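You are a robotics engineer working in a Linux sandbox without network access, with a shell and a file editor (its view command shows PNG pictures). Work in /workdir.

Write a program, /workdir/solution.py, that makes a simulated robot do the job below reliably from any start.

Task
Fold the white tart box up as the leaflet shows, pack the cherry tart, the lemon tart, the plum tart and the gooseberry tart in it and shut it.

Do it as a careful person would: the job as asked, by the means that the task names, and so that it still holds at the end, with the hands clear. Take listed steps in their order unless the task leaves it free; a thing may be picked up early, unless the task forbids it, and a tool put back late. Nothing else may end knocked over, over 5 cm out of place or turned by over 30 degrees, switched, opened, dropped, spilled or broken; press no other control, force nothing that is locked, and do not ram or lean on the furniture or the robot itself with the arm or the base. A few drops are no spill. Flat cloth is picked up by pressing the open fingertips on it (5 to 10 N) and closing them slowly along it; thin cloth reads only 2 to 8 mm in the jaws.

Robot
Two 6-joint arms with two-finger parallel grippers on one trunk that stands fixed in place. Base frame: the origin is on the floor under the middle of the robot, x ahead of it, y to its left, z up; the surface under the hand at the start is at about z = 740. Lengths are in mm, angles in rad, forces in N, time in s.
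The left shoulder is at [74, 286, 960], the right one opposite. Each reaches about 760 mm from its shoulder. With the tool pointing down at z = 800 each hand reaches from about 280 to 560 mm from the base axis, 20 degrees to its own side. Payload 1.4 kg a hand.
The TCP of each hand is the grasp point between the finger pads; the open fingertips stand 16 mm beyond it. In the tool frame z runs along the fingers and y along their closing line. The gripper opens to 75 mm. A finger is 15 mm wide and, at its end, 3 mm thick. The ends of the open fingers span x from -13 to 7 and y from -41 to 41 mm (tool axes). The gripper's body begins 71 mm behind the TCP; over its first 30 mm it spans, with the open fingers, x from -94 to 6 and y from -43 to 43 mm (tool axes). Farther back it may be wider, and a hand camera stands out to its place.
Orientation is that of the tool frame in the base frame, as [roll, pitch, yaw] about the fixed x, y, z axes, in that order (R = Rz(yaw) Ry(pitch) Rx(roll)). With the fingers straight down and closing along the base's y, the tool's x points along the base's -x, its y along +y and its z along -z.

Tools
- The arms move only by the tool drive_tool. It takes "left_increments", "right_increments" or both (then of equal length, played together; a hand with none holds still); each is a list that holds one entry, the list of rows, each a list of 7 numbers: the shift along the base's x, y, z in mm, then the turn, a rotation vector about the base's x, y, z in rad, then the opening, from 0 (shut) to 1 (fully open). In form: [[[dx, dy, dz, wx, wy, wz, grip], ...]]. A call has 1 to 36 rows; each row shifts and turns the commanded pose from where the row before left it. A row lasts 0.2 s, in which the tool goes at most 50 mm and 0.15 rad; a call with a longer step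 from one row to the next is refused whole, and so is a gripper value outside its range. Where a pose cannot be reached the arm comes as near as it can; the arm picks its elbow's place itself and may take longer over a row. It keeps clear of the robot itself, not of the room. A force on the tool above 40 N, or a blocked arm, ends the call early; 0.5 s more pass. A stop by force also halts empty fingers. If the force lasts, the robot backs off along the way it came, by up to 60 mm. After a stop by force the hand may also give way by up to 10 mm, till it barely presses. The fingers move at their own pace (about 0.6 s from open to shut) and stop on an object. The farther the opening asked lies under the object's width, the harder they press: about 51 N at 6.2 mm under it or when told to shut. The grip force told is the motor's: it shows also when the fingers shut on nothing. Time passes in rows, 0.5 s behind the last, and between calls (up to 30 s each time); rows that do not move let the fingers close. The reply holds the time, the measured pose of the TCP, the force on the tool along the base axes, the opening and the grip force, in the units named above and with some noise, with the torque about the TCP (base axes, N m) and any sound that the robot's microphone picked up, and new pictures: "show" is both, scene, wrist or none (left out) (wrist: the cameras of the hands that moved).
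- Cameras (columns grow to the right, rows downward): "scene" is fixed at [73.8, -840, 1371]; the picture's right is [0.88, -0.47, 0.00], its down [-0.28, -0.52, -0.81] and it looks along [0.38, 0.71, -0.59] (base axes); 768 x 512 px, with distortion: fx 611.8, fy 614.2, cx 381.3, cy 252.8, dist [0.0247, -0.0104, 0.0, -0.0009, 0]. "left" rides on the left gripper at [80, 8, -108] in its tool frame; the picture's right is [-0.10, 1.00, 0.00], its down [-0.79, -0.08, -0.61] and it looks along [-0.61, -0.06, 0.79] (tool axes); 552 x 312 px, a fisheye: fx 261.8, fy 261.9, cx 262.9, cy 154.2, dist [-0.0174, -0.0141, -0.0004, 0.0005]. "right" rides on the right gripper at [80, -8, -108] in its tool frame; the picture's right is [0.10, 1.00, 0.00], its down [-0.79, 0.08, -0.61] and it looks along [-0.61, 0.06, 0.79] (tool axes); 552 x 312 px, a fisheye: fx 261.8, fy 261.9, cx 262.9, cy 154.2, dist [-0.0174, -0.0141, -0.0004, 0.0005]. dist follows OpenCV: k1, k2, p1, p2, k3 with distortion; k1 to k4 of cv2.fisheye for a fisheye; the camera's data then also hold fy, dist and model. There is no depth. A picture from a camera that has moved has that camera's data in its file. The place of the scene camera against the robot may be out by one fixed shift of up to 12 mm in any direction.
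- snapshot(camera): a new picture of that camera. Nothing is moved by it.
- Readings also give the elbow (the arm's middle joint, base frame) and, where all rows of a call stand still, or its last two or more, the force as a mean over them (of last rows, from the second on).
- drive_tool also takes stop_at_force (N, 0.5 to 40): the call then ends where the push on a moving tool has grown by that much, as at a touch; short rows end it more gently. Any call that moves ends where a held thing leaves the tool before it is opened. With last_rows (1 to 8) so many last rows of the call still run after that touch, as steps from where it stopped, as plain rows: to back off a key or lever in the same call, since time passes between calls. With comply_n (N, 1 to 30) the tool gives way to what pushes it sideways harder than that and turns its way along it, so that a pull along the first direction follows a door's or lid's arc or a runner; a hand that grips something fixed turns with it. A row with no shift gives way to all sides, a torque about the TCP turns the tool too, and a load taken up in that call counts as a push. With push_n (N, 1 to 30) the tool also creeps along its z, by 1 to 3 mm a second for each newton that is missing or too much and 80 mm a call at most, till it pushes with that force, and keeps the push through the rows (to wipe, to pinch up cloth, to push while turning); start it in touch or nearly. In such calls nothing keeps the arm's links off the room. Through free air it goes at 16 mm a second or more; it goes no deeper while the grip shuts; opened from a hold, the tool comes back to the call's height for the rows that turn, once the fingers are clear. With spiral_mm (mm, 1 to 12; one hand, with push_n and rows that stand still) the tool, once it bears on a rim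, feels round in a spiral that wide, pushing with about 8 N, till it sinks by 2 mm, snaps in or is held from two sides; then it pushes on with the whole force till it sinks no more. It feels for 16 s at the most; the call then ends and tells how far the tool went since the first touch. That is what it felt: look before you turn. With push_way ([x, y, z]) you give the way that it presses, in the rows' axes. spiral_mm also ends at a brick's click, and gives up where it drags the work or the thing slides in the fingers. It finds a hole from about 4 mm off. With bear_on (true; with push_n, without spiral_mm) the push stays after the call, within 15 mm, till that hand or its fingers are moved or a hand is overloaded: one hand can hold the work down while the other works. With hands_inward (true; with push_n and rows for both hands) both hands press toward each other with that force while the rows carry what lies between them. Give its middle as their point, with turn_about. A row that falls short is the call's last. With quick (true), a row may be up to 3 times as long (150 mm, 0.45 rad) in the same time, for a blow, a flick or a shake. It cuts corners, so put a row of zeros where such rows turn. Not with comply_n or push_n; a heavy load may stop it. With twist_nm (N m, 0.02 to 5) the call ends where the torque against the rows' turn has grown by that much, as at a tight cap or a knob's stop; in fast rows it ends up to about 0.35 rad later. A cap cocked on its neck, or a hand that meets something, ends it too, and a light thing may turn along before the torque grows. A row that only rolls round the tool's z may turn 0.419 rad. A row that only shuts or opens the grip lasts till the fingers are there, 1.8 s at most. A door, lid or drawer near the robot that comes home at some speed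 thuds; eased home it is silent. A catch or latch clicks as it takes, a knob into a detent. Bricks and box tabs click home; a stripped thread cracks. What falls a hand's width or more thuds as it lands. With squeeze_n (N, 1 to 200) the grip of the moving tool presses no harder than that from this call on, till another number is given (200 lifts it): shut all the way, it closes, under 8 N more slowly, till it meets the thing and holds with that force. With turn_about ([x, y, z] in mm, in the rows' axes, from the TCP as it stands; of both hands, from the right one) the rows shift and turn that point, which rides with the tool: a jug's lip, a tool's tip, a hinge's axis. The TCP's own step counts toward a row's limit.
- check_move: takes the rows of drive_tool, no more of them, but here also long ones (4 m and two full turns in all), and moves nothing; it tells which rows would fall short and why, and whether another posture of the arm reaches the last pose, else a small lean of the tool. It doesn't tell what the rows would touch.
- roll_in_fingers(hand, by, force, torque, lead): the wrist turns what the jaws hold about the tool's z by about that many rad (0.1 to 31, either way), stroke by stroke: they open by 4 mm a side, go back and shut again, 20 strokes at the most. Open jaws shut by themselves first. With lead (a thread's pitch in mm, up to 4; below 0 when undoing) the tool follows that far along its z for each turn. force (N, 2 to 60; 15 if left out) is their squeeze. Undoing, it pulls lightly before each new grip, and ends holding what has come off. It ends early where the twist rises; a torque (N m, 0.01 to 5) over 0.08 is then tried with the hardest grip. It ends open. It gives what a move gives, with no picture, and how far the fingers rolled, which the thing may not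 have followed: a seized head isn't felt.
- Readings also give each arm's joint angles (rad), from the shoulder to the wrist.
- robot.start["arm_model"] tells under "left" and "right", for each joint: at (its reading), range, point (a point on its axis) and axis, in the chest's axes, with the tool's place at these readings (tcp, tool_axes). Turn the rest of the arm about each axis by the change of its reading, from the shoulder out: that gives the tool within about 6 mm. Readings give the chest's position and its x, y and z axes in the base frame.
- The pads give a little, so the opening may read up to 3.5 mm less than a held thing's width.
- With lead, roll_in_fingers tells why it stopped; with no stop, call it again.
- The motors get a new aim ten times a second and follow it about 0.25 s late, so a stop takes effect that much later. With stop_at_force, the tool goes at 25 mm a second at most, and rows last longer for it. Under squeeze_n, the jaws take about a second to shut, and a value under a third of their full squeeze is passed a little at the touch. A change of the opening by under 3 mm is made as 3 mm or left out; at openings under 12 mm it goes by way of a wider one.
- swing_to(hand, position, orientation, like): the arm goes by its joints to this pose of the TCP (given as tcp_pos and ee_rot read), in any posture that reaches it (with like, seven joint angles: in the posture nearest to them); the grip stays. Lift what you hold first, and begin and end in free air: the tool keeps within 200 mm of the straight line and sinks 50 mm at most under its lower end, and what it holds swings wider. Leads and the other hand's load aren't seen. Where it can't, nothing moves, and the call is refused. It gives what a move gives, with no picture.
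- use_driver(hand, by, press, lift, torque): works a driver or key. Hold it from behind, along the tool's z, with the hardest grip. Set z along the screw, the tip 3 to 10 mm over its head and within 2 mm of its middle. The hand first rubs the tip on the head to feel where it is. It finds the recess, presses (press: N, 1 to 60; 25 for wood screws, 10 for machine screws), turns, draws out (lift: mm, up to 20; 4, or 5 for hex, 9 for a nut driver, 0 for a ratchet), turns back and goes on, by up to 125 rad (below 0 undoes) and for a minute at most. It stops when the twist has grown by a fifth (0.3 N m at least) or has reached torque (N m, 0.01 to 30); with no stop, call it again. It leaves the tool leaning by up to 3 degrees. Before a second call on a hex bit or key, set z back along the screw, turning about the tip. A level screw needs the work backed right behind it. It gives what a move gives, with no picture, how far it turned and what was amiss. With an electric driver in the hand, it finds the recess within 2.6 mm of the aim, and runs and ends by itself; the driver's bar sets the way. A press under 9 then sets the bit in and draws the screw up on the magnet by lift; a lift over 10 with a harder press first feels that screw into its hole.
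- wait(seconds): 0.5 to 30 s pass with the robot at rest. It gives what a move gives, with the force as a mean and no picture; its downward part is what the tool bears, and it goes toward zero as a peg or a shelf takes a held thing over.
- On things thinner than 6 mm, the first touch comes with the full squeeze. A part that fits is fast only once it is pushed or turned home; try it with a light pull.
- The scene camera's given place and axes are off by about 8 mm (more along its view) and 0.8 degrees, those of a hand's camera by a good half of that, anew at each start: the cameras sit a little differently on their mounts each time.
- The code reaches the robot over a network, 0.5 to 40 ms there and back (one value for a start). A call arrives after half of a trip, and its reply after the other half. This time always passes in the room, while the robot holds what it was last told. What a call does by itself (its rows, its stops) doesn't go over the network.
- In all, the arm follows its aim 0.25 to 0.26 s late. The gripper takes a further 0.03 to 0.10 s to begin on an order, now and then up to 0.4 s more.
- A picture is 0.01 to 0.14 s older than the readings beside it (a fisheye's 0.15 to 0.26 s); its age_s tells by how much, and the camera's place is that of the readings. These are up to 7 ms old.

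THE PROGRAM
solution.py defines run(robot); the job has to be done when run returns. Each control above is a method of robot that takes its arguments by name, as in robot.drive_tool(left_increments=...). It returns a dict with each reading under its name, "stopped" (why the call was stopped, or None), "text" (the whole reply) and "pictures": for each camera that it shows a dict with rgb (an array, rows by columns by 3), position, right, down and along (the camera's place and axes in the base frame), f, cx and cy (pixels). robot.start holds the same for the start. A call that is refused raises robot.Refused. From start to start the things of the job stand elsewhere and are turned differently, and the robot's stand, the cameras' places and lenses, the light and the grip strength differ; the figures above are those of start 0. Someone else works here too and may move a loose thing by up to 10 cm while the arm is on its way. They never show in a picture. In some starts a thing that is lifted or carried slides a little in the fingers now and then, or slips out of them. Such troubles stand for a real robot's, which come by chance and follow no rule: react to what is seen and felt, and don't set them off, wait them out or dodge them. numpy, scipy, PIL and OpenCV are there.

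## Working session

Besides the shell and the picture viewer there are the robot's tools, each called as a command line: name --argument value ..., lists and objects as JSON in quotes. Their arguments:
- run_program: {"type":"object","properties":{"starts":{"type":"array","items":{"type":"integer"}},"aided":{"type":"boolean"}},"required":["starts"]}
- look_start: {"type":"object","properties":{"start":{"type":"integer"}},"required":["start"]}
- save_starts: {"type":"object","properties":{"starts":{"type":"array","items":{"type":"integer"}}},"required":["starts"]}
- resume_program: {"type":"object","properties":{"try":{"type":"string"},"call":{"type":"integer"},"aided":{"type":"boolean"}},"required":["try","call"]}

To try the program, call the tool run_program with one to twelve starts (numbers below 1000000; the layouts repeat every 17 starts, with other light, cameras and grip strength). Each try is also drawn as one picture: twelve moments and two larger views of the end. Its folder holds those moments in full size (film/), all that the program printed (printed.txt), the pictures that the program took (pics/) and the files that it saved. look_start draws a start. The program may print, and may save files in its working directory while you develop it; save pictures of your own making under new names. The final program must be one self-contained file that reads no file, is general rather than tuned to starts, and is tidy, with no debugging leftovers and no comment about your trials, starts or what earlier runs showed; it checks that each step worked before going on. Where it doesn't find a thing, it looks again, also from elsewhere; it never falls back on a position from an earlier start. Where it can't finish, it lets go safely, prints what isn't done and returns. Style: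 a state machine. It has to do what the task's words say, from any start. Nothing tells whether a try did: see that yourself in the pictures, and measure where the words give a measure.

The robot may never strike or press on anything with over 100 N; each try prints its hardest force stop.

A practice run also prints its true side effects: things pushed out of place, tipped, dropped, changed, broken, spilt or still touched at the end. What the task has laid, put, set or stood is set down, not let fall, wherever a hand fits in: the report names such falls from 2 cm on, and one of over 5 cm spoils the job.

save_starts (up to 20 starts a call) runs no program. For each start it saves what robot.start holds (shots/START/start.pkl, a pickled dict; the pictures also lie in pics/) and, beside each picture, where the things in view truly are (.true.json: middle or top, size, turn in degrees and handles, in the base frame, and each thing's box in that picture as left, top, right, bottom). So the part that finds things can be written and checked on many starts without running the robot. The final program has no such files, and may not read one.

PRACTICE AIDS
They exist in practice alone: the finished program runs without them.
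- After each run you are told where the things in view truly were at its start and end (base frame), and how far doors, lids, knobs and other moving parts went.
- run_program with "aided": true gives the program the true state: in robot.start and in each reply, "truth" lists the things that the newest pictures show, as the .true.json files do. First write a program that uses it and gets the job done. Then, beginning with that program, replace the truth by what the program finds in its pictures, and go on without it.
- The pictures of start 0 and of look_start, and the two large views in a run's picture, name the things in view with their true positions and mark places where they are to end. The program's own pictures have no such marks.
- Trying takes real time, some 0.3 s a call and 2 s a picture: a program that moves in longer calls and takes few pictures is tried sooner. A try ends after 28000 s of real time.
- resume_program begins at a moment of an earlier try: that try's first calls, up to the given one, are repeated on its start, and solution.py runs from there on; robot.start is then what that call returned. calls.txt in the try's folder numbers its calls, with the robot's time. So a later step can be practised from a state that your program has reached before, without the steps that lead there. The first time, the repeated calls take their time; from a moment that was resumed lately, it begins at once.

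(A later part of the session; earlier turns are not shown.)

```bash
cd /workdir; cat w/src/c_move.py w/src/d_plan.py
```

```text
# ---------------------------------------------------------------- moving

def between(a, b, step, twist):
    """How many rows it takes from one way point to the next."""
    return max(1, int(np.ceil(max(
        np.linalg.norm(b.at - a.at) / step, np.linalg.norm(rotvec(b.R @ a.R.T)) / twist,
        np.linalg.norm(b.force - a.force) / 2.5))))


def blend(a, b, share):
    return Way(a.at + (b.at - a.at) * share, rot(rotvec(b.R @ a.R.T) * share) @ a.R, b.opening,
               a.force + (b.force - a.force) * share, b.point)


def by_point(way, point):
    """The same way point, told by another spot of the tool."""
    return way._replace(at=way.at + way.R @ (point - way.point), point=point)


class Rig:
    """The robot's two arms and cameras."""

    def __init__(self, robot):
        self.robot = robot
        self.arms = {h: Arm(h, robot.start) for h in HANDS}
        self.box = Tracker(self.arms, robot.start)
        self.clicks = 0

    def take(self, reply):
        for arm in self.arms.values():
            arm.read(reply)
        self.reply = reply
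        self.clicks += str(reply.get('heard')).count('click')
        return reply

    def drive(self, ways, **options):
        """Drives one row to each way point; tells whether all were played."""
        rows = {h: [] for h in ways}
        for i in range(max(len(w) for w in ways.values())):
            steps = {h: self.arms[h].row(w[min(i, len(w) - 1)]) for h, w in ways.items()}
            parts = 1 + int(max(max(np.linalg.norm(s[:3]) / 49, np.linalg.norm(s[3:6]) / 0.148) for s in steps.values()))
            for h, step in steps.items():
                rows[h] += [np.r_[step[:6] / parts, step[6]].tolist()] * parts
        for first in range(0, len(rows[h]), 36):
            calls = {h + '_increments': [rows[h][first:first + 36]] for h in ways}
            reply = self.take(self.robot.drive_tool(**calls, show='none', **options))
            if reply['stopped'] or 'out of reach' in reply['text']:
                for h in ways:
                    self.arms[h].let_go()
                return False
        return True

    def follow(self, paths, step=30.0, twist=0.11, **options):
        """Takes the hands along straight lines through their way points, in step with each other."""
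        rows = {h: [] for h in paths}
        now = {h: self.arms[h].here() for h in paths}
        for i in range(max(len(p) for p in paths.values())):
            goals = {h: p[min(i, len(p) - 1)] for h, p in paths.items()}
            now = {h: by_point(now[h], goals[h].point) for h in paths}
            count = max(between(now[h], goals[h], step, twist) for h in paths)
            for h in paths:
                rows[h] += [blend(now[h], goals[h], (k + 1) / count) for k in range(count)]
            now = goals
        return self.drive(rows, **options)

    def push_along(self, hand, ways, most, **options):
        """Follows way points against a load, pushing harder, up to `most`, wherever the tool falls short."""
        extra = np.zeros(3)
        for way in ways:
            for _ in range(3):
                force = way.force + extra
                force *= min(1, most / (np.linalg.norm(force) + 1e-6))
                if not self.follow({hand: [way._replace(force=force)]}, step=8, **options):
                    return False
                miss, wanting = self.arms[hand].shortfall(way)
                extra = force - way.force + 0.7 * wanting * min(1, 5 / np.linalg.norm(wanting))
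                if np.linalg.norm(miss) < 5:
                    break
            self.watch(hand, miss, force)
        return True

    def swing(self, goals):
        """Takes the hands to their goals by even turns of the joints."""
        ends = {h: (self.arms[h].aim + self.arms[h].offset, self.arms[h].solve(g)[0]) for h, g in goals.items()}
        pace = vec(0.06, 0.06, 0.07, 0.09, 0.11, 0.11)
        count = 1 + int(max(np.linalg.norm((b - a) / pace) for a, b in ends.values()))
        return self.drive({h: [Way(*self.arms[h].forward(q)[:2], goals[h].opening, point=np.zeros(3))
                               for q in np.linspace(a, b, count + 1)[1:]] for h, (a, b) in ends.items()})

    def view(self, hand):
        view = View(self.robot.snapshot(camera=hand)['pictures'][hand], self.box.arms_from(hand))
        self.box.forget_play(hand)
        self.box.see_fingers(hand, view)
        return view

    def settle(self, goals):
        """Brings hands that are in free air right to their way points."""
        self.follow({h: [goal] for h, goal in goals.items()})
        for _ in range(3):
            if max([self.arms[h].correct() for h in goals]) < 1.0:
                break
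            self.drive({h: [goal] for h, goal in goals.items()})


# ---------------------------------------------------------------- ways of working the card

BEND_TO = {'side': 149, 'rim': 161, 'wing': 157, 'flap': 114}


def rest_angle(bent):
    """Where a crease comes to rest after it has been bent this far."""
    return max(0.0, 0.55 * bent - 5)


def fold_steps(length, inside, start, most, end):
    """Fold angle, roll and opening while the outer finger turns a panel over, the inner one standing `inside`."""
    height, roll, stuck, steps = length * sin(start), 0.0, True, []
    for angle in np.arange(start, end, 2.0):
        edge = vec(inside + length * cos(angle), length * sin(angle))
        on_face = np.degrees(np.arctan2(27 * sin(angle) + 1.5, inside + 27 * cos(angle)))
        if angle - roll < 90:
            stuck = stuck and np.hypot(*edge) > height + 5 and angle - roll <= 60
            if stuck:
                wanted = np.degrees(np.arctan2(edge[1], edge[0]) - np.arcsin(height / np.hypot(*edge)))
                if wanted > most and angle - roll < 50:
                    break
                stuck = wanted <= most
                roll = min(wanted, most)
            else:
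                roll = min(most, max(roll, min(roll + 1.5, on_face)))
            width = edge @ vec(cos(roll), sin(roll))
        else:
            roll = min(roll + 1.5, most, on_face)
            width = inside * sin(angle) / sin(angle - roll)
            if inside * sin(roll) / sin(angle - roll) < 14 or edge @ vec(cos(roll), sin(roll)) < 4:
                break
        steps.append((angle, roll, width + 1.5 * sin(min(angle, 90))))
    return steps


def reach_and_bend(box, name):
    """How far a panel reaches from its crease and how far it is bent; the rim counts with the inner wall."""
    names = ['rim', 'inner'] if name == 'rim' else [name]
    return sum(PANELS[n].length for n in names) - 3 * (name == 'rim'), sum(box[n] for n in names)


class Bite:
    """One hand across a crease: the inner finger pins the card down, the outer one turns the panel over."""

    def __init__(self, box, name, hand, along, flip, pitch, most):
        self.name, self.hand, self.variant = name, hand, (hand, along, flip, pitch, most)
        panel, (length, start) = PANELS[name], reach_and_bend(box, name)
        self.touched = [p.name for p in FOLDS if panel.index in p.chain] + [n for n in PANELS if 'ear' in n and name == 'rim']
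        start = np.clip(start, 0, 80)
        flat = start < 7
        out, axis = box.R @ panel.out, box.R @ panel.axis
        crease = box.at(panel.hinge * np.abs(panel.out) + along * np.abs(panel.axis) + Z * CARD)
        R = box.R @ ori(flip + 90 * abs(panel.out[0]), pitch)
        corner = 7 if pitch > 0 else -10
        if flat:
            R = turn(Z, 10 * np.sign(corner * np.cross(out, R[:, 0])[2])) @ R
        sense = np.sign(out @ R[:, 1])
        inside = min(OPEN - 4 - length * cos(start), length + 9)
        end = BEND_TO[name.split()[-1]]
        steps = fold_steps(length, inside, start, min(most, 24) if flat and name != 'rim' else most, end)
        self.reached = steps[-1][0]
        pinning, self.squeeze, lead = (25, 17, 12) if flat else (19, 10, 8) if start < 50 else (14, 14, 3)

        def way(roll, width, asked, press=0.0, lift=0.0, share=1.0, aside=0.0):
            pin = Way(crease - (inside + 1.5 - aside) * out + lift * Z, turn(axis, roll) @ R, asked,
                      -press * Z - press * np.clip(0.22 - roll / 120, 0, 0.22) * out,
                      vec(corner, -sense * (width / 2 + 1.5), 16))
            return by_point(pin, pin.point * (1, 2 * share - 1, 1))

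        dip, aside = -4.0 if flat else -1.0, 10 * sin(start)
        self.hover = way(0, OPEN, OPEN, lift=max(45, length * sin(start) + 20), aside=aside)
        self.near = way(dip, OPEN, OPEN, lift=11, aside=aside)
        self.land = [way(dip, OPEN, OPEN, lift=5), way(dip, OPEN, OPEN, 5, share=0.6),
                     way(dip, OPEN, OPEN, pinning, share=0.85)]
        asked, marks = OPEN, steps[:1]
        for step in steps:
            if abs(step[1] - marks[-1][1]) > 3.5 or marks[-1][2] - step[2] > 3.5 or step is steps[-1]:
                marks.append(step)
        self.work = [way(dip * part, steps[0][2], steps[0][2] - min(less, lead), pinning, share=0.85) for part, less in (
            (1, 4), (0.95, 4), (0.9, 4), (0.8, 8), (0.65, 8), (0.5, 12), (0.35, 12), (0.2, 12))[::1 if flat else 3]]
        for angle, roll, width in marks:
            wanted = width - np.interp(angle - roll, (25, 80), (lead, 1))
            if wanted < asked - 3:
                asked = wanted
            self.work.append(way(roll, width, asked, pinning))
        self.axis, self.out, self.crease, self.sense, self.corner = axis, out, crease, sense, corner
        if inside > length + 4 and end > 160:
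            self.reached, grip = 180, inside - 29
            self.work += [way(12, grip + 1, grip, 12, share=0.6), way(6, grip, grip, 16, share=0.3),
                          way(2, grip, grip, 18, share=0.15), way(1, grip, grip, 18, share=0.15)]
            marks = [(0, 17, 64), (0, 23, grip + 14), (0, 23, grip + 4), (0, 16, grip - 4), (0, 6, grip - 8)]
        else:
            marks = marks[::-3][::-1]
        self.leave = [way(roll, min(OPEN, width + 8), min(OPEN, width + 8), 12) for _, roll, width in marks[::-1]]
        self.leave += [way(0, OPEN, OPEN, 8), way(0, OPEN, OPEN, lift=5), way(0, OPEN, OPEN, lift=15, aside=aside),
                       way(0, OPEN, OPEN, lift=72, aside=aside)]

    def ways(self):
        return [self.hover, self.near, self.land[-1]] + self.work[::-3] + self.leave[::2]


def bites(box, name):
    along = {'side': (0, -30, 30, -60, 60), 'wing': (-232, -208, -258), 'flap': (0, -40, 40), 'rim': (0, -10, 10)}
    pitches = (-5, 5) if reach_and_bend(box, name)[1] < 7 else (-5, 5, -20, 20)
    for most in (38, 33, 29):
        yield [Bite(box, name, *variant, most)
               for variant in itertools.product(HANDS, along[name.split()[-1]], (0, 180), pitches)]


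class Hold:
    """Shut fingers press the carton down."""
    touched = ()

    def __init__(self, box, hand, v, yaw, pitch, roll, force=12):
        self.hand, self.variant = hand, (hand, v, yaw, pitch, roll, force)
        R = box.R @ turn(X, roll) @ ori(yaw, pitch)
        way = lambda lift, press=0: Way(box.at(0, v, CARD + lift), R, 0, -press * Z, vec(7 if pitch > 0 else -3, 0, 16))
        self.hover, self.near, self.press = way(75), way(10), way(0, force)

    def ways(self):
        return [self.hover, self.press]


def holds(box, hand, places, force=12):
    side = 1 if hand == 'left' else -1
    return [Hold(box, hand, v, side * yaw, pitch, -side * roll, force)
            for v, yaw, pitch, roll in itertools.product(places, (-70, -35, 0, 35), (5, 20), (0, 15, 28))]


class Drag:
    """Shut fingers press on the carton and slide it over the table."""
    touched = ()

    def __init__(self, box, shift, twist, *variant):
        self.hand, self.variant = variant[0], variant
        first, *rest = (Hold(box.moved(shift * share, twist * share), *variant) for share in (0, 0.25, 0.5, 0.75, 1))
        self.hover, self.near, self.last = first.hover, first.near, rest[-1]
        self.work = [first.press._replace(force=-4 * Z), first.press._replace(force=-11 * Z)]
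        for a, b in zip([first] + rest, rest):
            self.work.append(b.press._replace(force=-11 * Z + 5.5 * unit(b.press.at - a.press.at)))
        self.leave = [self.last.press._replace(force=0 * Z), self.last.near, self.last.hover]

    def ways(self):
        return [self.hover, self.work[1], self.work[-1], self.last.hover]


class EarTwist:
    """The jaws take an ear by its upper edge and turn it about its crease."""

    def __init__(self, box, name, hand, flip, lean, upright, ahead):
        self.name, self.hand, self.variant = name, hand, (hand, flip, lean, upright, ahead)
        ear = PANELS[name]
        side = FOLDS[ear.parent - 1]
        self.touched = (name, side.name)
        down = -cos(lean) * side.out - sin(lean) * ear.out
        axes = np.array([np.cross(flip * Z, down), flip * Z, down]).T

        def way(angle, opening, lift=0.0, lead=0.0, stand=upright):
            at = box.placed(name, 132 * side.out + ear.hinge * Y + 33 * ear.out, {name: angle, side.name: stand})[0]
            R = box.placed(name, ear.hinge, {name: angle + lead, side.name: stand})[1] @ axes
            return Way(at + lift * Z, R, opening, point=vec(-4, 0, 0))

        first, stand = np.clip(box[name], 0, 90), box[side.name]
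        self.hover, self.near = (way(first, OPEN, 60, ahead, stand), way(first, 36, 0, ahead, stand))
        self.take = [way(first + ahead / 2, 0, 0, ahead / 2, stand)] * 6
        self.work = [way(angle, 0) for angle in np.linspace(first + ahead + 8, 152, 14)]
        self.leave = [way(angle, 0) for angle in (135, 120, 105, 90)] + [way(88, 30)] * 3 + [way(88, 30, 40),
                                                                                        way(88, OPEN, 60)]

    def ways(self):
        return [self.hover, self.near] + self.work[::-3] + self.leave[-1:]


def ear_twists(box, name):
    for ahead in (0, 18, 32):
        yield [EarTwist(box, name, *variant, ahead)
               for variant in itertools.product(HANDS, (1, -1), (0, 14, -14, 26), (78, 87))]


class Lift:
    """The jaws take a panel that stands up, and by it raise the wall that it hangs on."""

    def __init__(self, box, wall, name, hand, along, pitch, pivot, high):
        self.hand, self.variant = hand, (name, hand, along, pitch, pivot, high)
        self.touched = [p.name for p in FOLDS if INDEX[wall] in p.chain]
        panel, first, bent = PANELS[name], box[wall], box[name]
        least, weight = (42, 4.5) if wall == 'front' else (85, 1.8)

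        def way(raised, bent, opening, out=0.0, pull=0.0):
            spot = along * np.abs(panel.axis) + panel.hinge * np.abs(panel.out) + (panel.length - 20 + out) * panel.out
            at, R = box.placed(name, spot, {wall: raised, name: bent})
            normal = box.placed(wall, spot, {wall: raised})[1][:, 2]
            R = R @ turn(panel.axis, -90) @ ori(90 * abs(panel.out[0]), pitch + pivot * raised / high)
            return Way(at, R, opening, pull * normal, np.zeros(3))

        self.rest, last = rest_angle(high), min(bent, 1.45 * least + 5)
        self.hover, self.near = way(first, bent, OPEN, 65), way(first, bent, 34)
        self.take = [way(first, bent, 0)] * 6
        self.work = [way(first + (high - first) * k, bent + (least - bent) * k, 0, pull=weight * min(1, 3 * k))
                     for k in np.linspace(0, 1, 8)[1:]]
        self.leave = [way(raised, (last + least) / 2, 0) for raised in ((high + self.rest) / 2, self.rest - 5)]
        self.leave += [way(self.rest - 5, last, opening, out) for opening, out in [(34, 0)] * 3 + [(34, 45), (OPEN, 65)]]

    def ways(self):
        return [self.hover, self.near] + self.work[::-3] + self.leave[-1:]


def lifts(box, wall):
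    if wall == 'front':
        yield [Lift(box, wall, 'inner', 'left', u, pitch, 0, 62) for u in (0, -14, 14) for pitch in (5, 18, -10)]
    else:
        for high in (80, 66, 54):
            yield [Lift(box, wall, name, 'right', -232, pitch, end - pitch, high)
                   for name in ('near wing', 'far wing') for pitch in (5, 20) for end in (35, 52)]


class WallRoll:
    """One finger pushes the front wall upright, the other rolls the inner wall over the ears.

    The jaws then hold both walls together while the palm presses the tabs down into their slots.
    """
    touched = ('front', 'rim', 'inner', 'near front ear', 'far front ear', 'near side', 'far side')

    def __init__(self, box, hand, u, pitch):
        self.hand, self.variant = hand, (hand, u, pitch)
        crease = PANELS['front'].hinge[1]

        def way(inward, z, opening, lean, push=(0, 0), pitch=pitch):
            tip = vec(7 if pitch > 0 else -10, -(opening / 2 + 1.5), 16)
            return Way(box.at(u, crease - inward, z), box.R @ turn(X, -lean) @ ori(0, pitch), opening,
                       box.R @ vec(0, -push[0], push[1]), tip)

        def behind(front, lean, push):
            return way(46.5 * cos(lean) - 48 * cos(front) - 2, 46.5 * sin(lean) + 48 * sin(front), 45, lean, push)

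        front, tilt = box['front'], box['front'] + box['rim'] + box['inner'] - 90
        over = lambda a, off=42: way(off * sin(a) - 58 * cos(front), off * cos(a) + 1.5 + 58 * sin(front), 45, 42)
        self.hover, self.near = over(tilt - 14, 95)._replace(opening=OPEN), over(tilt - 22)
        self.roll = [over(a) for a in np.linspace(tilt, 45, 3)]
        self.roll += [behind(a, np.interp(a, (55, 83), (42, 28)), np.interp(a, (front, 65), (0, 4.5)) * vec(sin(a), cos(a)))
                      for a in np.linspace(front + 8, 83, 5)]
        self.roll += [way(35, 58, 43, 18, (3, -5)), way(34, 49, 41, 12, (2, -10)), way(30, 40, 35, 10, (1, -14)),
                      way(25, 32, 28, 6, (0, -14)), way(18, 26, 19, 2, (0, -8))]
        self.pinch = [way(9.5, 24, 9.5, 0, (0, -4))._replace(opening=0)] * 8
        self.tilt = by_point(way(9.5, 30, 9.5, 0, pitch=-28)._replace(opening=0), PALM)
        self.press = [self.tilt._replace(at=self.tilt.at * (1, 1, 0) + (TABLE + 55) * Z, force=-f * Z) for f in (10, 21, 25)]
        self.leave = [self.tilt] + [self.tilt._replace(opening=30)] * 2 + [way(20, 72, 31, 0, pitch=-15), way(42, 110, OPEN, 0)]

    def ways(self):
        return [self.hover, self.near] + self.roll[::2] + self.pinch[:1] + self.press[-1:] + self.leave[-2:]


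def wall_rolls(box):
    yield [WallRoll(box, 'left', -50, pitch) for pitch in (-5, 5, -15)]


class Stop:
    """Two fingertips stand against the front wall, so that the carton cannot slide away."""
    touched = ('front', 'rim', 'inner', 'near front ear', 'far front ear')

    def __init__(self, box, hand, yaw, pitch, roll):
        self.hand, self.variant = hand, (hand, yaw, pitch, roll)
        R = box.R @ turn(Y, roll) @ ori(yaw, pitch)
        way = lambda v, z: Way(box.at(0, v, z), R, 50, point=vec(7 if pitch < 0 else -13, 0, 16))
        self.hover, self.near, self.press = way(118, 95)._replace(opening=OPEN), way(104, 38), way(90, 38)
        self.leave = [self.near, way(150, 60), way(160, 130)]

    def ways(self):
        return [self.hover, self.press, self.leave[-1]]


def stops(box, hand):
    return [Stop(box, hand, yaw, pitch, roll) for yaw, pitch in ((90, -25), (90, -35), (-90, 50)) for roll in (0, -8)]


class LidPush:
    """A fingertip pushes the lid from behind: first to stand the back wall up, later to bring the lid over.

    For that the jaws are open, and the rear finger ends against the back wall.
    """
    touched = ('back', 'lid', 'flap', 'near wing', 'far wing')

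    def __init__(self, box, shutting, hand, pitch):
        self.hand, self.variant = hand, (hand, pitch)
        opening = OPEN * shutting

        def way(back, lid, along, lean, off=0.0, push=0.0):
            at, R = box.placed('lid', vec(0, -135.8 - along, -1.5 - off), {'back': back, 'lid': lid})
            return Way(at, box.R @ turn(X, lean) @ ori(0, pitch), opening, push * R[:, 2], vec(0, opening / 2 + 2, 16))

        back, lid = box['back'], box['lid']
        if shutting:
            self.hover, self.near = way(back, lid, 175, 40, 45), way(back, lid, 100, 45, 25)
            self.work = [way(back + (90 - back) * k, max(lid, 28 * k), 90 - 36 * k, 45 - 3 * k, 8 - 8 * k, 2 * k)
                         for k in np.linspace(0, 1, 5)]
            self.work += [way(*step, 0, 2.5) for step in ((90, 42, 55, 42), (90, 52, 60, 40), (89, 59, 63, 39))
                          if step[1] > lid]
            self.home = way(88, 65, 67, 39.5, 0, 2)
            self.leave = [self.home._replace(at=self.home.at + box.R @ vec(0, -25, up), force=0 * Z) for up in (15, 90)]
        else:
            self.near = way(back, lid, 178, 35, 25)
            self.hover = self.near._replace(at=self.near.at + box.R @ vec(0, -15, 70))
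            self.work = [way(back + 4, lid, 152, 35, 14)] + [
                way(a, lid + 15 * k, 150 - 35 * k, 35, 14 - 14 * k, 1.5)
                for a, k in zip(np.linspace(back + 14, 88, 5), np.linspace(0, 1, 5))]
            self.home = way(91, 34, 85, 30, 0, 3)
            self.leave = [way(90, 25, 100, 33), way(70, 20, 125, 38), way(42, 15, 150, 42, 10), way(42, 15, 200, 35, 30)]

    def ways(self):
        return [self.hover, self.near] + self.work[::2] + [self.home, self.leave[-1]]


def lid_pushes(box, shutting):
    yield [LidPush(box, shutting, 'right', pitch) for pitch in (5, 20, -10)]


class Tuck:
    """One finger brings the lid down while the other bends the flap in behind the front wall."""
    touched = tuple(PANELS)

    def __init__(self, box, hand, pitch):
        self.hand, self.variant = hand, (hand, pitch)
        flap = min(box['flap'], 85)

        def way(lid, flap, lever, down=0.0, inward=0.0, off=0.0):
            folds = {'back': 88, 'lid': lid, 'flap': flap}
            upper = box.placed('lid', vec(0, -271, -1.5 - off), folds)[0]
            lower = box.placed('flap', vec(0, -298.8 - lever, -1.5 - off), folds)[0]
            _, v, z = (upper - lower) @ box.R
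            R = box.R @ turn(X, -np.degrees(np.arctan2(z, -v))) @ ori(0, pitch)
            return Way((upper + lower) / 2, R, min(np.hypot(v, z), OPEN), box.R @ vec(0, -inward, -down),
                       vec(7 if pitch > 0 else -10, 0, 16))

        self.near = way(62, flap, 44, off=10)._replace(opening=OPEN)
        self.hover = self.near._replace(at=self.near.at + box.R @ vec(0, 10, 30))
        self.work = [way(68, flap + 3, 37, 1), way(69, (flap + 110) / 2, 33, 1.5, 1.5), way(70, 110, 28, 1.5, 3.5),
                     way(76, 108, 26, 2, 3.5), way(80, 102, 25, 3, 3)]
        self.home = [way(81, 62, 34, 2), way(85, 40, 44, 4), way(92, 40, 46, 8)]
        self.leave = [way(92, 40, 46), way(92, 40, 46, off=12)]
        self.leave.append(self.leave[-1]._replace(at=self.leave[-1].at + 60 * Z, opening=OPEN))

    def ways(self):
        return [self.hover] + self.work[::2] + self.home[-1:]


def tucks(box):
    yield [Tuck(box, 'left', pitch) for pitch in (5, 18, -10)]
```

```bash
cd /workdir; cat w/src/e_job.py; cat w/harness.py; cat w/build.py
```

```text
# ---------------------------------------------------------------- the job

def gap(a, b):
    """The least distance between the hulls of the two arms, each in several postures."""
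    return (cdist(a.reshape(-1, 3), b.reshape(-1, 3))
            - np.tile(HULL_RADIUS, len(a))[:, None] - np.tile(HULL_RADIUS, len(b))).min()


class Job(Rig):

    def room(self, plan):
        """The least margin, roughly in mm, that a plan keeps to the arm's limits, the robot's plate and the carton."""
        arm, least, hulls, told = self.arms[plan.hand], 40, [], []
        for way in plan.ways():
            q, torque, room = arm.solve(way)
            least = min(least, room)
            if least < 0:
                return least
            hulls.append(arm.hull(q, way.opening))
            told += [arm.hull(q + torque / SERVO, way.opening)] if torque.any() else []
        plan.hulls = np.array(hulls + told)
        plate = np.hypot(np.maximum(plan.hulls[..., 0] - 155, 0), np.maximum(np.abs(plan.hulls[..., 2] - 850) - 15, 0))
        return min(least, (plate - HULL_RADIUS).min(), self.box.gap(np.array(hulls), plan.touched))

    def choose(self, groups, enough=12):
        """The roomiest plan of the first group that has one with room enough."""
        best, most = None, 0
        for group in groups:
            for plan in group:
                room = self.room(plan)
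                if room > most:
                    best, most = plan, room
            if most > enough:
                break
        if not best:
            raise Trouble('the carton is out of reach')
        return best

    def choose_pair(self, helpers, groups, enough=12):
        """Plans for a helping hand and a working hand that leave room for each other."""
        best, most, ranked = None, 0, {}
        rank = lambda plans, n: sorted((x for x in ((self.room(p), p) for p in plans) if x[0] > 0), key=lambda x: -x[0])[:n]
        for group in groups:
            for room, plan in rank(group, 6):
                hand = other(plan.hand)
                if hand not in ranked:
                    ranked[hand] = rank(helpers(hand), 100)
                for spare, helper in ranked[hand]:
                    least = min(room, spare, gap(helper.hulls, plan.hulls))
                    if least > most:
                        best, most = (helper, plan), least
            if most > enough:
                break
        if not best:
            raise Trouble('the carton is out of reach')
        print('pair %.0f' % most, best[0].variant, best[1].variant)
        return best

    def park(self, hand):
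        if self.arms[hand].tcp[2] < 950 or self.arms[hand].tcp[1] * self.arms[hand].side < 350:
            self.go({hand: Way(vec(290, 400 * self.arms[hand].side, 960), ori(0, 10), OPEN)})

    def above(self, hand, way, height=110):
        """The way point lifted clear of the carton, and drawn back as far as the arm needs for that."""
        way = way._replace(at=way.at + Z * max(0, TABLE + height - way.at[2]))
        inward = unit((self.arms[hand].root - way.at) * (1, 1, 0))
        for back in range(0, 100, 10):
            drawn = way._replace(at=way.at + back * inward, R=turn(np.cross(Z, inward), back / 4) @ way.R)
            if self.arms[hand].solve(drawn)[2] > 6:
                return drawn
        return way

    def go(self, goals):
        now = {h: self.arms[h].here(goals[h].point) for h in goals}
        if any(np.linalg.norm(now[h].at - g.at) > 45 or np.linalg.norm(rotvec(now[h].R @ g.R.T)) > 0.5
               for h, g in goals.items()):
            self.swing({h: self.above(h, now[h]) for h in goals})
            self.swing({h: self.above(h, g) for h, g in goals.items()})
        self.follow({h: [g, g] for h, g in goals.items()})

    def back_off(self, goals):
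        """Takes hands that were stopped into free air, and finds out where their commands stand."""
        self.swing(goals)
        self.settle(goals)

    def look(self, hand, ranges=None):
        """Takes a picture and finds the carton in it; the folds in `ranges` may lie anywhere between two angles."""
        box, view = self.box, self.view(hand)
        before = box.origin, box.R
        for attempt in range(2):
            if attempt:
                box.search({hand: view}, 70, 16)
                ranges = {name: (0, high) for name, (_, high) in (ranges or {}).items()}
            if ranges:
                box.scan(hand, view, ranges)
            self.q = box.see_carton(hand, view)
            if self.q > GOOD_FIT:
                return True
        box.origin, box.R = before
        return False

    def survey(self, ranges=None, reach=140, twist=28):
        """Finds the carton anew, from high up and with both cameras."""
        box = self.box
        for x, y in ((400, 190), (340, 230), (440, 170)):
            self.go({h: Way(vec(x, box.at(0, -60, 0)[1] + y * a.side, 960), ori(-10 * a.side), OPEN)
                     for h, a in self.arms.items()})
            views = {h: self.view(h) for h in HANDS}
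            box.search(views, reach, twist)
            found = False
            for h in HANDS:
                if ranges:
                    box.scan(h, views[h], ranges)
                found |= box.see_carton(h, views[h]) > GOOD_FIT
            if found:
                return
        raise Trouble('the carton is not to be seen')

    def find_blank(self):
        self.survey(reach=200, twist=44)
        for hand, v in (('right', -150), ('left', 20)):
            self.park(other(hand))
            for yaw, height in ((25, 110), (-15, 60)):
                self.go({hand: Way(self.box.at(-30, v, height), self.box.R @ ori(yaw * self.arms[hand].side, 10), OPEN)})
                self.look(hand)

    def crease(self, name, wanted):
        """Bites a panel over again and again, until it stands up by itself."""
        box, plan, ranges = self.box, None, None
        for _ in range(12):
            plan = plan and Bite(box, name, *plan.variant)
            if not plan or self.room(plan) < 12:
                plan = self.choose(bites(box, name))
            hand = plan.hand
            self.park(other(hand))
            self.go({hand: plan.hover})
            if not self.look(hand, ranges):
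                self.note(name)
                self.survey(ranges)
                continue
            self.note(name)
            start = reach_and_bend(box, name)[1]
            if start > wanted:
                return
            plan, ranges = Bite(box, name, *plan.variant), None
            if self.room(plan) < 0:
                continue
            self.follow({hand: [plan.hover]})
            self.settle({hand: plan.near})
            bent = self.follow({hand: plan.land}, step=8) and self.trace(plan, squeeze_n=plan.squeeze)
            if bent and (plan.reached > 120 or name == 'rim'):
                self.robot.wait(seconds=25)
            if not (bent and self.follow({hand: plan.leave}, step=10, squeeze_n=200)):
                self.back_off({hand: plan.leave[-1]})
            box.loosen(shift=5, yaw=2, folds=0.5)
            if name == 'rim':
                box.expect('rim', 0.1 * rest_angle(plan.reached), 3)
                box.expect('inner', 0.9 * rest_angle(plan.reached), 8)
                ranges = {'inner': (-3, box['inner'] + 18)}
            else:
                box.expect(name, max(start, rest_angle(plan.reached)), 10)
                ranges = {name: (max(start - 6, 0), box[name] + 18)}
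        raise Trouble('the %s does not stand up' % name)

    def hold(self, plan):
        self.go({plan.hand: plan.hover})
        self.look(plan.hand)
        plan = Hold(self.box, *plan.variant)
        self.follow({plan.hand: [plan.hover, plan.near]})
        self.follow({plan.hand: [plan.press._replace(force=-4 * Z), plan.press]}, step=6)
        return plan

    def release(self, plan):
        self.follow({plan.hand: [plan.near._replace(at=plan.press.at), plan.near, plan.hover]}, step=20)

    def drag(self, shift, twist=0):
        box = self.box
        drags = lambda hand: [Drag(box, shift, twist, *hold.variant)
                              for hold in holds(box, hand, [20 if hand == 'left' else -215])]
        plans = self.choose_pair(drags, [drags('left')])
        self.go({p.hand: p.hover for p in plans})
        self.follow({p.hand: [p.near] for p in plans})
        self.follow({p.hand: p.work for p in plans}, step=7)
        self.follow({p.hand: p.leave for p in plans}, step=20)
        goal = box.moved(shift, twist)
        box.origin, box.R = goal.origin, goal.R
        box.loosen(shift=8, yaw=3)
        for hand in HANDS:
            self.look(hand)

    def fold_ear(self, name):
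        box = self.box
        hold, plan = self.choose_pair(lambda hand: holds(box, hand, (40, 112, 170) if hand == 'left' else (-40, -120, -230)),
                                      ear_twists(box, name))
        hand = plan.hand
        self.park(hand)
        hold = self.hold(hold)
        self.go({hand: plan.hover})
        self.look(hand)
        self.note(name)
        plan = EarTwist(box, name, *plan.variant)
        self.follow({hand: [plan.hover, plan.near._replace(at=plan.near.at + 30 * Z)]})
        self.settle({hand: plan.near})
        self.follow({hand: plan.take + plan.work}, step=10, squeeze_n=28)
        self.robot.peek(box)
        self.robot.wait(seconds=20)
        self.follow({hand: plan.leave}, step=12, squeeze_n=200)
        box.loosen(shift=3, yaw=1.5, folds=1)
        box.expect(name, 85, 10)
        self.look(hand, {name: (30, 110)})
        self.release(hold)
        self.note(name)

    def roll_wall(self):
        box = self.box
        hold, plan = self.choose_pair(lambda hand: holds(box, hand, (-30, -50), 17), wall_rolls(box))
        hand = plan.hand
        self.park(hand)
        hold = self.hold(hold)
        self.go({hand: plan.hover})
        self.look(hand)
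        self.note('inner')
        plan = WallRoll(box, *plan.variant)
        self.follow({hand: [plan.hover._replace(opening=45)] * 2})
        self.settle({hand: plan.near})
        self.clicks = 0
        going = (self.push_along(hand, plan.roll, 16, squeeze_n=28)
                 and self.follow({hand: plan.pinch}, step=8, squeeze_n=28)
                 and self.follow({hand: [plan.tilt] + plan.press[:2]}, step=8, twist=0.06))
        for press, squeeze in ((1, 9), (2, 9), (2, 5), (2, 30), (2, 4)):
            print(self.arms[hand].shortfall(plan.press[press])[0], self.arms[hand].opening, end=' '); self.robot.peek()
            if going and self.clicks < 2:
                going = self.follow({hand: [plan.press[press]] * 4}, squeeze_n=squeeze)
            else:
                break
        if not (going and self.follow({hand: plan.leave}, step=12, squeeze_n=200)):
            self.back_off({hand: plan.leave[-1]})
        for name, angle in (('front', 90), ('rim', 82), ('inner', 98), ('near side', 88), ('far side', 88),
                            ('near front ear', 90), ('far front ear', 90)):
            box.expect(name, angle, 2)
        box.loosen(shift=3, yaw=1.5)
        self.look(hand)
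        self.release(hold)
        self.note('front')

    def lift(self, wall):
        box = self.box
        places = (-30, -50) if wall == 'front' else (20, 35)
        hold, plan = self.choose_pair(lambda hand: holds(box, hand, places, 15), lifts(box, wall))
        name, hand = plan.variant[:2]
        self.park(hand)
        hold = self.hold(hold)
        self.go({hand: plan.hover})
        self.look(hand)
        self.note(name)
        plan = Lift(box, wall, *plan.variant)
        self.follow({hand: [plan.hover, blend(plan.near, plan.hover, 0.55)]})
        self.settle({hand: plan.near})
        self.follow({hand: plan.take + plan.work}, step=10, squeeze_n=28)
        self.robot.peek(box)
        self.robot.wait(seconds=15)
        self.follow({hand: plan.leave}, step=12, squeeze_n=200)
        box.loosen(shift=3, yaw=1.5, folds=2)
        box.expect(wall, plan.rest, 8)
        box.expect(name, box[name], 8)
        self.look(hand, {wall: (12, 48), name: (box[name] - 24, box[name] + 9)})
        self.release(hold)
        self.note(wall)

    def raise_lid(self):
        box = self.box
        hold, plan = self.choose_pair(lambda hand: [h for h in holds(box, hand, (45,), 15) if abs(h.variant[4]) > 20],
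                                      lid_pushes(box, False))
        self.park(plan.hand)
        hold = self.hold(hold)
        plan = LidPush(box, False, *plan.variant)
        self.go({plan.hand: plan.hover})
        self.follow({plan.hand: [plan.near] + plan.work + [plan.home]}, step=12)
        self.robot.peek(box)
        self.robot.wait(seconds=25)
        self.follow({plan.hand: plan.leave}, step=15)
        box.loosen(shift=3, yaw=1.5, folds=1)
        box.expect('back', 46, 8)
        box.expect('lid', 18, 8)
        self.release(hold)
        self.look(hold.hand)
        self.robot.peek(box)
        self.note('back')

    def shut(self):
        box = self.box
        stop, push = self.choose_pair(lambda hand: stops(box, hand), lid_pushes(box, True))
        tuck = self.choose(tucks(box))
        self.go({stop.hand: stop.hover})
        self.look(stop.hand)
        self.note('back')
        stop, push, tuck = Stop(box, *stop.variant), LidPush(box, True, *push.variant), Tuck(box, *tuck.variant)
        self.follow({stop.hand: [stop.hover, stop.near]})
        self.settle({stop.hand: stop.press})
        self.go({push.hand: push.hover})
        self.follow({push.hand: [push.near] + push.work[:4]}, step=12)
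        self.push_along(push.hand, push.work[4:] + [push.home], 7)
        self.follow({stop.hand: stop.leave}, step=20)
        self.swing({tuck.hand: tuck.hover._replace(at=tuck.hover.at + 50 * box.R @ Y)})
        self.follow({tuck.hand: [tuck.hover]})
        self.settle({tuck.hand: tuck.near})
        self.robot.peek(box)
        self.note('lid')
        for way in tuck.work + tuck.home:
            backing = box.R @ Y * max(0, -way.force @ box.R @ Y - 1)
            self.follow({tuck.hand: [way], push.hand: [push.home._replace(force=backing)]}, step=6)
            for h, w in ((push.hand, push.home), (tuck.hand, way)):
                print(self.arms[h].shortfall(w)[0] @ box.R, end=' ')
            print('w%.0f/%.0f' % (self.arms[tuck.hand].opening, way.opening), end=' '); self.robot.peek()
        self.follow({push.hand: push.leave}, step=15)
        self.robot.wait(seconds=25)
        self.follow({tuck.hand: tuck.leave}, step=12)
import sys,os,pickle,time,copy,glob
sys.path.insert(0,'/workdir/w'); exec(open('/workdir/w/build.py').read())
import sol
from sol import *
np.set_printoptions(suppress=True,precision=1,linewidth=220)
SH={'right side':'near side','left side':'far side','right front ear':'near front ear','left front ear':'far front ear','right back ear':'near back ear','left back ear':'far back ear','front wall':'front','wall top':'rim','inner wall':'inner','back wall':'back','lid':'lid','right lid wing':'near wing','left lid wing':'far wing','lid flap':'flap'}
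AB={n:''.join(w[0] for w in n.split()).upper() if ' ' in n else n[:2] for n in PANELS}
class Tap:
    strict=True; mute=()
    def __init__(s,robot,n=0):
        s.robot=robot; s.start=robot.start; s.Refused=robot.Refused; s.n=n; s.T={}; s.fresh=set(); s.f=open('tap.pkl','wb'); s.note('start',{},robot.start)
    def note(s,name,k,r):
        if r.get('truth'): s.fresh=set()
        for t in r.get('truth') or []:
            n=t['name'].replace('white tart box','').strip() or 'box'; n=SH.get(n,n); s.T[n]=t; s.fresh.add(n)
        pickle.dump((s.n,name,k,dict(r)),s.f); s.f.flush(); s.r=r
        ex=[l for l in r.get('text','').split('\n') if l and not l.startswith(('t:','left_','right_','chest','left joints','right joints','pictures','stops so far','stopped in'))]
        if name=='drive_tool' and (ex or r.get('stopped')): print('  #%d >>'%s.n,r.get('stopped'),' | '.join(ex)[:260])
        if s.strict and r.get('stopped'): s.peek(); raise SystemExit
    def __getattr__(s,name):
        f=getattr(s.robot,name)
        def call(**k):
            s.n+=1; r=f(**k); s.note(name,k,r); return r
        return call
    def true(s,box=None):
        b=s.T.get('box')
        if not b: return ''
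        y=(b['yaw'])%360-180; c=np.array(b['centre'][:2])-turn(Z,y)[:2,1]*1.8
        o='%s y%d%s'%(c.round(0).astype(int).tolist(),y,' tilt%d'%b['tilt'] if b['tilt'] else '')
        if box is not None: o+=' est %s y%.1f'%(box.origin[:2].round(0).astype(int).tolist(),np.degrees(np.arctan2(box.R[1,0],box.R[0,0])))
        for n in list(PANELS)[1:]:
            t=s.T[n]['now'] if n in s.fresh else None; e=box[n] if box is not None else 0
            if (abs(t or 0)>2 or (abs(e)>2 and (t is not None or box is not None))) and AB[n] not in s.mute: o+=' %s=%s'%(AB[n],'?' if t is None else '%.0f'%t)+('/%.0f'%e if box is not None else '')
        return o
    def peek(s,box=None,tag=''):
        s.snapshot(camera='scene'); print('#%d %s'%(s.n,tag),s.true(box))
def save(job,tap):
    job.robot=None; r=job.reply; job.reply={k:v for k,v in r.items() if k!='pictures'}
    pickle.dump(job,open('ck_%d.pkl'%tap.n,'wb')); job.robot=tap
def load(run,n,robot):
    job=pickle.load(open(glob.glob('/workdir/runs/%s*/ck_%d.pkl'%(run,n))[0],'rb')); job.robot=Tap(robot,n)
    if type(robot).__name__=='Fake': robot.adopt(job)
    return job,job.robot
def calls(run):
    f=open(glob.glob('/workdir/runs/%s*/tap.pkl'%run)[0],'rb')
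    while True:
        try: yield pickle.load(f)
        except EOFError: return
def draw(view,last,k=2):
    im=cv2.resize(np.where(view.hidden[...,None]>0,view.rgb[:,:,::-1]//2+np.uint8([60,0,0]),view.rgb[:,:,::-1]),None,fx=k,fy=k,interpolation=cv2.INTER_CUBIC).copy(); e,g=last[:2]
    for p,c,g in zip(e.pixel,e.look,g): cv2.circle(im,tuple(int(x) for x in (p+0.5)*k),2 if g<0.4 else 1,(0,0,255) if g<0.4 else [(0,255,0),(255,0,0),(255,255,0),(255,0,255),(0,255,255)][c],-1)
    return im

def measure(j,h,name=None):
    """true tool pose in the carton's frame from one picture, without touching the tracker"""
    v=View(j.robot.snapshot(camera=h)['pictures'][h],j.box.arms_from(h)); R,e=j.box.local(h); ang=j.box.angles.copy()
    for n in PANELS:
        if n in j.robot.fresh: ang[INDEX[n]]=j.robot.T[n]['now']
    y,info,ed,m=v.fit(R,e,ang,np.diag(np.r_[[0.02]*3,[6]*3,[1]*15]**2)); A,c=j.box.camera_in_tool(h); Rt=rot(y[:3])@R@A.T
    return e+y[3:6]-Rt@c,Rt,y,m[ed.look==0].mean()
sol.save=save

def note(j,name):
    t=j.robot; save(j,t); print('  #%d q%.2f %s %.0f/%.0f'%(t.n,getattr(j,'q',0),AB[name],t.T[name]['now'] if name in t.fresh else -99,j.box[name]))
def state(s,p,w):
    h=p.hand; a=s.arms[h]; B=s.box.R
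    t,R,y,q=measure(s,h); o=B.T@p.out
    tip=lambda k:t+R@vec(p.corner,k*p.sense*(a.opening/2+1.5),16)-B.T@(p.crease-s.box.origin)
    pin,ou=tip(-1),tip(1)
    print(' | th%.0f r%.0f/%.0f w%.0f/%.0f g%.0f in%.0f z%.0f sl%.0f'%(s.robot.T.get(p.name,{'now':-99})['now'],np.degrees(np.arcsin(R[2,1]*p.sense)),np.degrees(np.arcsin(w.R[2,1]*p.sense)),a.opening,w.opening,s.reply[h+'_grip_force'],-pin@o,pin[2],y[3:6]@o),end='')
def trace(s,p,**k):
    h=p.hand; print(h[0],*p.variant[1:],'plan %.0f'%p.reached,end='')
    n=len(p.work); cuts=[n]
    for i,e in zip([0]+cuts,cuts):
        if not s.follow({h:p.work[i:e]},step=8,**k): return False
        state(s,p,p.work[e-1])
    return True
Job.note=note; Job.trace=trace

def watch(j,h,miss,force):
    B=j.box.R.T; print(B@miss,B@force,'w%.0f g%.0f'%(j.arms[h].opening,j.reply[h+'_grip_force']),end=' '); j.robot.peek()
Rig.watch=watch
sol.Edges.__new__.__defaults__=(None,)
_view=Rig.view
def view(j,hand):
    v=_view(j,hand); t=j.robot
    if type(t.robot).__name__!='Fake':
        j.box.last=None; pickle.dump((t.n,hand,j.box,t.r['pictures'][hand],{n:x for n,x in t.T.items()},set(t.fresh)),open('look_%d.pkl'%t.n,'wb'))
    return v
Rig.view=view
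import glob
src=''.join(open(f).read() for f in sorted(glob.glob('/workdir/w/src/*.py')))
open('/workdir/w/sol.py','w').write(src)
```

```bash
cd /workdir; ls runs/076_start14 runs/076_start14/film runs/076_start14/pics | head -80; cat runs/076_start14/printed.txt; cat w/t16.py w/dry2.py w/t17.py w/mont.py
```

```text
runs/076_start14:
calls.txt
ck_646.pkl
ck_672.pkl
ck_700.pkl
film
film.png
look_646.pkl
pics
printed.txt
solution.py
tap.pkl

runs/076_start14/film:
00_1212s.png
01_1347s.png
02_1445s.png
03_1465s.png
04_1466s.png
05_1477s.png
06_1479s.png
07_1481s.png
08_1483s.png
09_1485s.png
10_1517s.png
11_1560s.png

runs/076_start14/pics:
713_scene.json
713_scene.png
717_left.json
717_left.png
726_scene.json
726_scene.png
728_scene.json
728_scene.png
730_scene.json
730_scene.png
732_scene.json
732_scene.png
735_scene.json
735_scene.png
743_scene.json
743_scene.png
745_scene.json
745_scene.png
747_scene.json
747_scene.png
749_scene.json
749_scene.png
751_scene.json
751_scene.png
753_scene.json
753_scene.png
755_scene.json
755_scene.png
757_scene.json
757_scene.png
759_scene.json
759_scene.png
763_scene.json
763_scene.png
771_scene.json
771_scene.png
pair 27 ('left', 90, -25, 0) ('right', 20)
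  #646 q0.74 ba -99/44
[-1.  -1.8 -1.2] [-0.   1.8 -0.9] w75 g0 #655  [387, 48] y-15 ba=90 li=29
[-1.1  0.  -0.5] [-0.3  0.9 -1.1] w75 g0 #657  [387, 49] y-15 ba=90 li=42
[-1.6  1.4  2.4] [-0.3  0.7 -1.5] w75 g0 #659  [387, 49] y-15 ba=90 li=54 fl=58
[-0.9  3.   3.4] [-0.7  0.  -1. ] w75 g0 #661  [387, 50] y-15 ba=90 li=61 fl=58
[0.2 1.3 2.7] [-1.1 -0.1  0. ] w75 g0 #664  [387, 51] y-15 ba=90 li=66 fl=58
#672  [388, 57] y-15 est [386, 42] y-15.5 ba=90/44 li=62/18 fl=58/59
  #672 q0.74 li 62/18
[-2.3 -1.6  0.5] [-2.1 -2.5 -4. ] w57/57 #674  [389, 59] y-15 ba=90 li=68 fl=59
[-1.9 -1.6  0.4] [-2.  -1.1 -2. ] w47/47 #676  [386, 48] y-15 ba=90 li=71 fl=72
[-1.8 -1.3  1.2] [-1.6  0.4 -1.9] w34/34 #678  [386, 48] y-15 ba=86 li=73 fl=104
[-1.8 -1.3  1.2] [-1.   1.1  0.4] w34/34 #680  [386, 48] y-15 ba=86 li=80 fl=103
[-1.1 -0.6  2.5] [-1.3  0.1  1.9] w34/36 #682  [386, 48] y-15 ba=87 li=83 fl=96
[-2.8 -0.3  1.3] [ 1.5 -0.4  2.3] w54/55 #684  [389, 66] y-14 ba=87 li=83 fl=92
[-2.7 -0.1  2.2] [ 0.3  8.1 -4.1] w69/69 #686  [392, 73] y-14 ba=87 li=82 fl=93
[-3.1 -0.7  1.5] [ -0.4   9.2 -27.1] w71/71 #688  [393, 74] y-14 ba=87 li=82 fl=97
#692  [394, 82] y-14 est [386, 42] y-15.5 ba=86/44 li=81/18 fl=92/59
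#700  [394, 82] y-14 est [386, 42] y-15.5 ba=?/44 li=81/18 fl=92/59
from harness import *
def ck(run,n): return pickle.load(open(glob.glob('/workdir/runs/%s*/ck_%d.pkl'%(run,n))[0],'rb'))
def why(j,p,ways=None):
    a=j.arms[p.hand]; o=[]
    for w in ways or p.ways():
        q,t,room=a.solve(w); H=a.hull(q,w.opening)
        plate = np.hypot(np.maximum(H[..., 0] - 155, 0), np.maximum(np.abs(H[..., 2] - 850) - 15, 0))-HULL_RADIUS
        o.append('%.0f/%.0f/%.0f'%(room,plate.min(),j.box.gap(H[None],p.touched)))
    print(p.variant,' '.join(o))
if __name__=='__main__':
    j=ck('070',574); print(j.arms['right'].limits.round(2).tolist())
    for p in list(next(lifts(j.box,'flap','back','right')))[:3]:
        why(j,p)
        for w in p.ways(): print('   ',w.at,w.R[:,2].round(2).tolist(),j.arms['right'].solve(w)[0].round(2).tolist())
import sys; sys.path.insert(0,'/workdir/w')
from harness import *
import json
os.chdir('/tmp')
class Fake:
    Refused=Exception
    def __init__(s,n):
        s.start=pickle.load(open(f'/workdir/shots/{n}/start.pkl','rb')); s.start['truth']=json.load(open(f'/workdir/shots/{n}/pics/000_scene.true.json'))['things']; s.start.update(stopped=None,text='')
        s.arms={h:Arm(h,s.start) for h in HANDS}; s.r=dict(s.start); s.worst={}; s.rows=0; s.calls=0
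    def adopt(s,job):
        for h in HANDS: s.arms[h].command=job.arms[h].command
    def snapshot(s,camera): return {k:s.start[k] for k in ('pictures','truth')}
    def check_move(s,**k): return dict(s.r,text='fine')
    def wait(s,**k): return s.r
    def drive_tool(s,**k):
        s.calls+=1; s.r=dict(s.r); n=max(len(v[0]) for kk,v in k.items() if kk.endswith('increments')); s.rows+=n; assert n<=36
        for i in range(n):
            for h,a in s.arms.items():
                if h+'_increments' in k:
                    r=np.array(k[h+'_increments'][0][i]); assert np.linalg.norm(r[:3])<=50 and np.linalg.norm(r[3:6])<=0.15,r
                    a.command=a.command[0]+r[:3],rot(r[3:6])@a.command[1]; a.opening=75*r[6]
                a.q,spare=a.inverse(*a.command); m=min((a.q-a.limits[:,0]).min(),(a.limits[:,1]-a.q).min())
                if spare<0 or m<0: s.flag('reach '+h,min(spare,m*200))
            H=[a.hull(a.q,a.opening) for a in s.arms.values()]; g=(np.linalg.norm(H[0][:,None]-H[1],axis=2)-HULL_RADIUS-HULL_RADIUS[:,None]).min()
            if g<8: s.flag('gap',g)
        for h,a in s.arms.items():
            q=np.zeros(7); q[JOINTS]=a.q; s.r.update({h+'_joint angles':q,h+'_tcp_pos':a.command[0],h+'_ee_rot':Rotation.from_matrix(a.command[1]).as_euler('xyz'),h+'_opening':a.opening})
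        if s.worst: print('  !call',s.calls,{k:round(v) for k,v in s.worst.items()},[a.command[0].round().tolist() for a in s.arms.values()]); s.worst={}
        return s.r
    def flag(s,k,v): s.worst[k]=min(s.worst.get(k,99),v)
def find(j):
    b=j.robot.start['truth'][0]; j.box.R=turn(Z,b['yaw']-180); j.box.origin=vec(*b['centre'][:2],740)-j.box.R[:,1]*1.8
import harness; harness.measure=lambda j,h:(np.zeros(3),np.eye(3),np.zeros(21),1)
Job.find_blank=find; Job.look=lambda *a,**k:True; Arm.correct=lambda s:0
if __name__=='__main__':
    sys.path.insert(0,'/workdir'); import solution
    for n in sys.argv[1:] or [14]:
        f=Fake(int(n)); t=time.time()
        try: solution.run(f)
        except Trouble as e: print('TROUBLE',e)
        print(n,'dry done',f.calls,'calls',f.rows,'rows %.0f s'%(time.time()-t))
from t16 import *
def cases(run):
    C=list(calls(run)); out=[]
    cks=sorted(int(f.split('_')[-1][:-4]) for f in glob.glob('/workdir/runs/%s*/ck_*.pkl'%run))
    for i,(n,name,k,r) in enumerate(C):
        if name=='snapshot' and k['camera']!='scene':
            m=min(cks,key=lambda c:abs(c-n-0.1)); T={}
            for _,_,_,r2 in C[::-1]+C[:i+1]:
                for t in r2.get('truth') or []:
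                    if 'now' in t: T[SH.get(t['name'].replace('white tart box','').strip())]=t['now']
            yield n,m,k['camera'],{**[c[3] for c in C[:i] if 'left_opening' in c[3]][-1],**r},T
if __name__=='__main__':
    run=sys.argv[1]; ims=[]
    for n,m,h,r,T in cases(run):
        if str(n) not in sys.argv[2:]: continue
        j=ck(run,m); j.clicks=0; j.take(r); j.arms[h].torque*=0; v=View(r['pictures'][h],j.box.arms_from(h))
        for k,a in T.items(): j.box.expect(k,a,3 if abs(a)>1 else 0.5)
        j.box.loosen(3,1); q=j.box.see_carton(h,v); e,g=j.box.last[:2]
        print(n,'q%.2f'%q,[(int((e.look==k).sum()),round(float(g[e.look==k].mean()),2)) for k in range(5) if (e.look==k).any()]); ims.append(draw(v,j.box.last,1.6))
    cv2.imwrite('m.png',np.vstack(ims[-3:]))
import sys
from PIL import Image, ImageDraw
def mont(files,out,cols=2,scale=1.0,size=None):
    ims=[Image.open(f).convert('RGB') for f in files]
    if size is None: size=(int(max(i.width for i in ims)*scale),int(max(i.height for i in ims)*scale))
    rows=(len(ims)+cols-1)//cols
    W=Image.new('RGB',(size[0]*cols,size[1]*rows))
    for k,(im,f) in enumerate(zip(ims,files)):
        s=min(size[0]/im.width,size[1]/im.height)
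        im=im.resize((int(im.width*s),int(im.height*s)),Image.LANCZOS)
        ImageDraw.Draw(im).text((3,3),f.split('/')[-1],fill=(0,255,0))
        W.paste(im,((k%cols)*size[0],(k//cols)*size[1]))
    W.save(out)
if __name__=='__main__':
    mont(sys.argv[3:],'/workdir/w/m.png',int(sys.argv[1]),float(sys.argv[2]))
```

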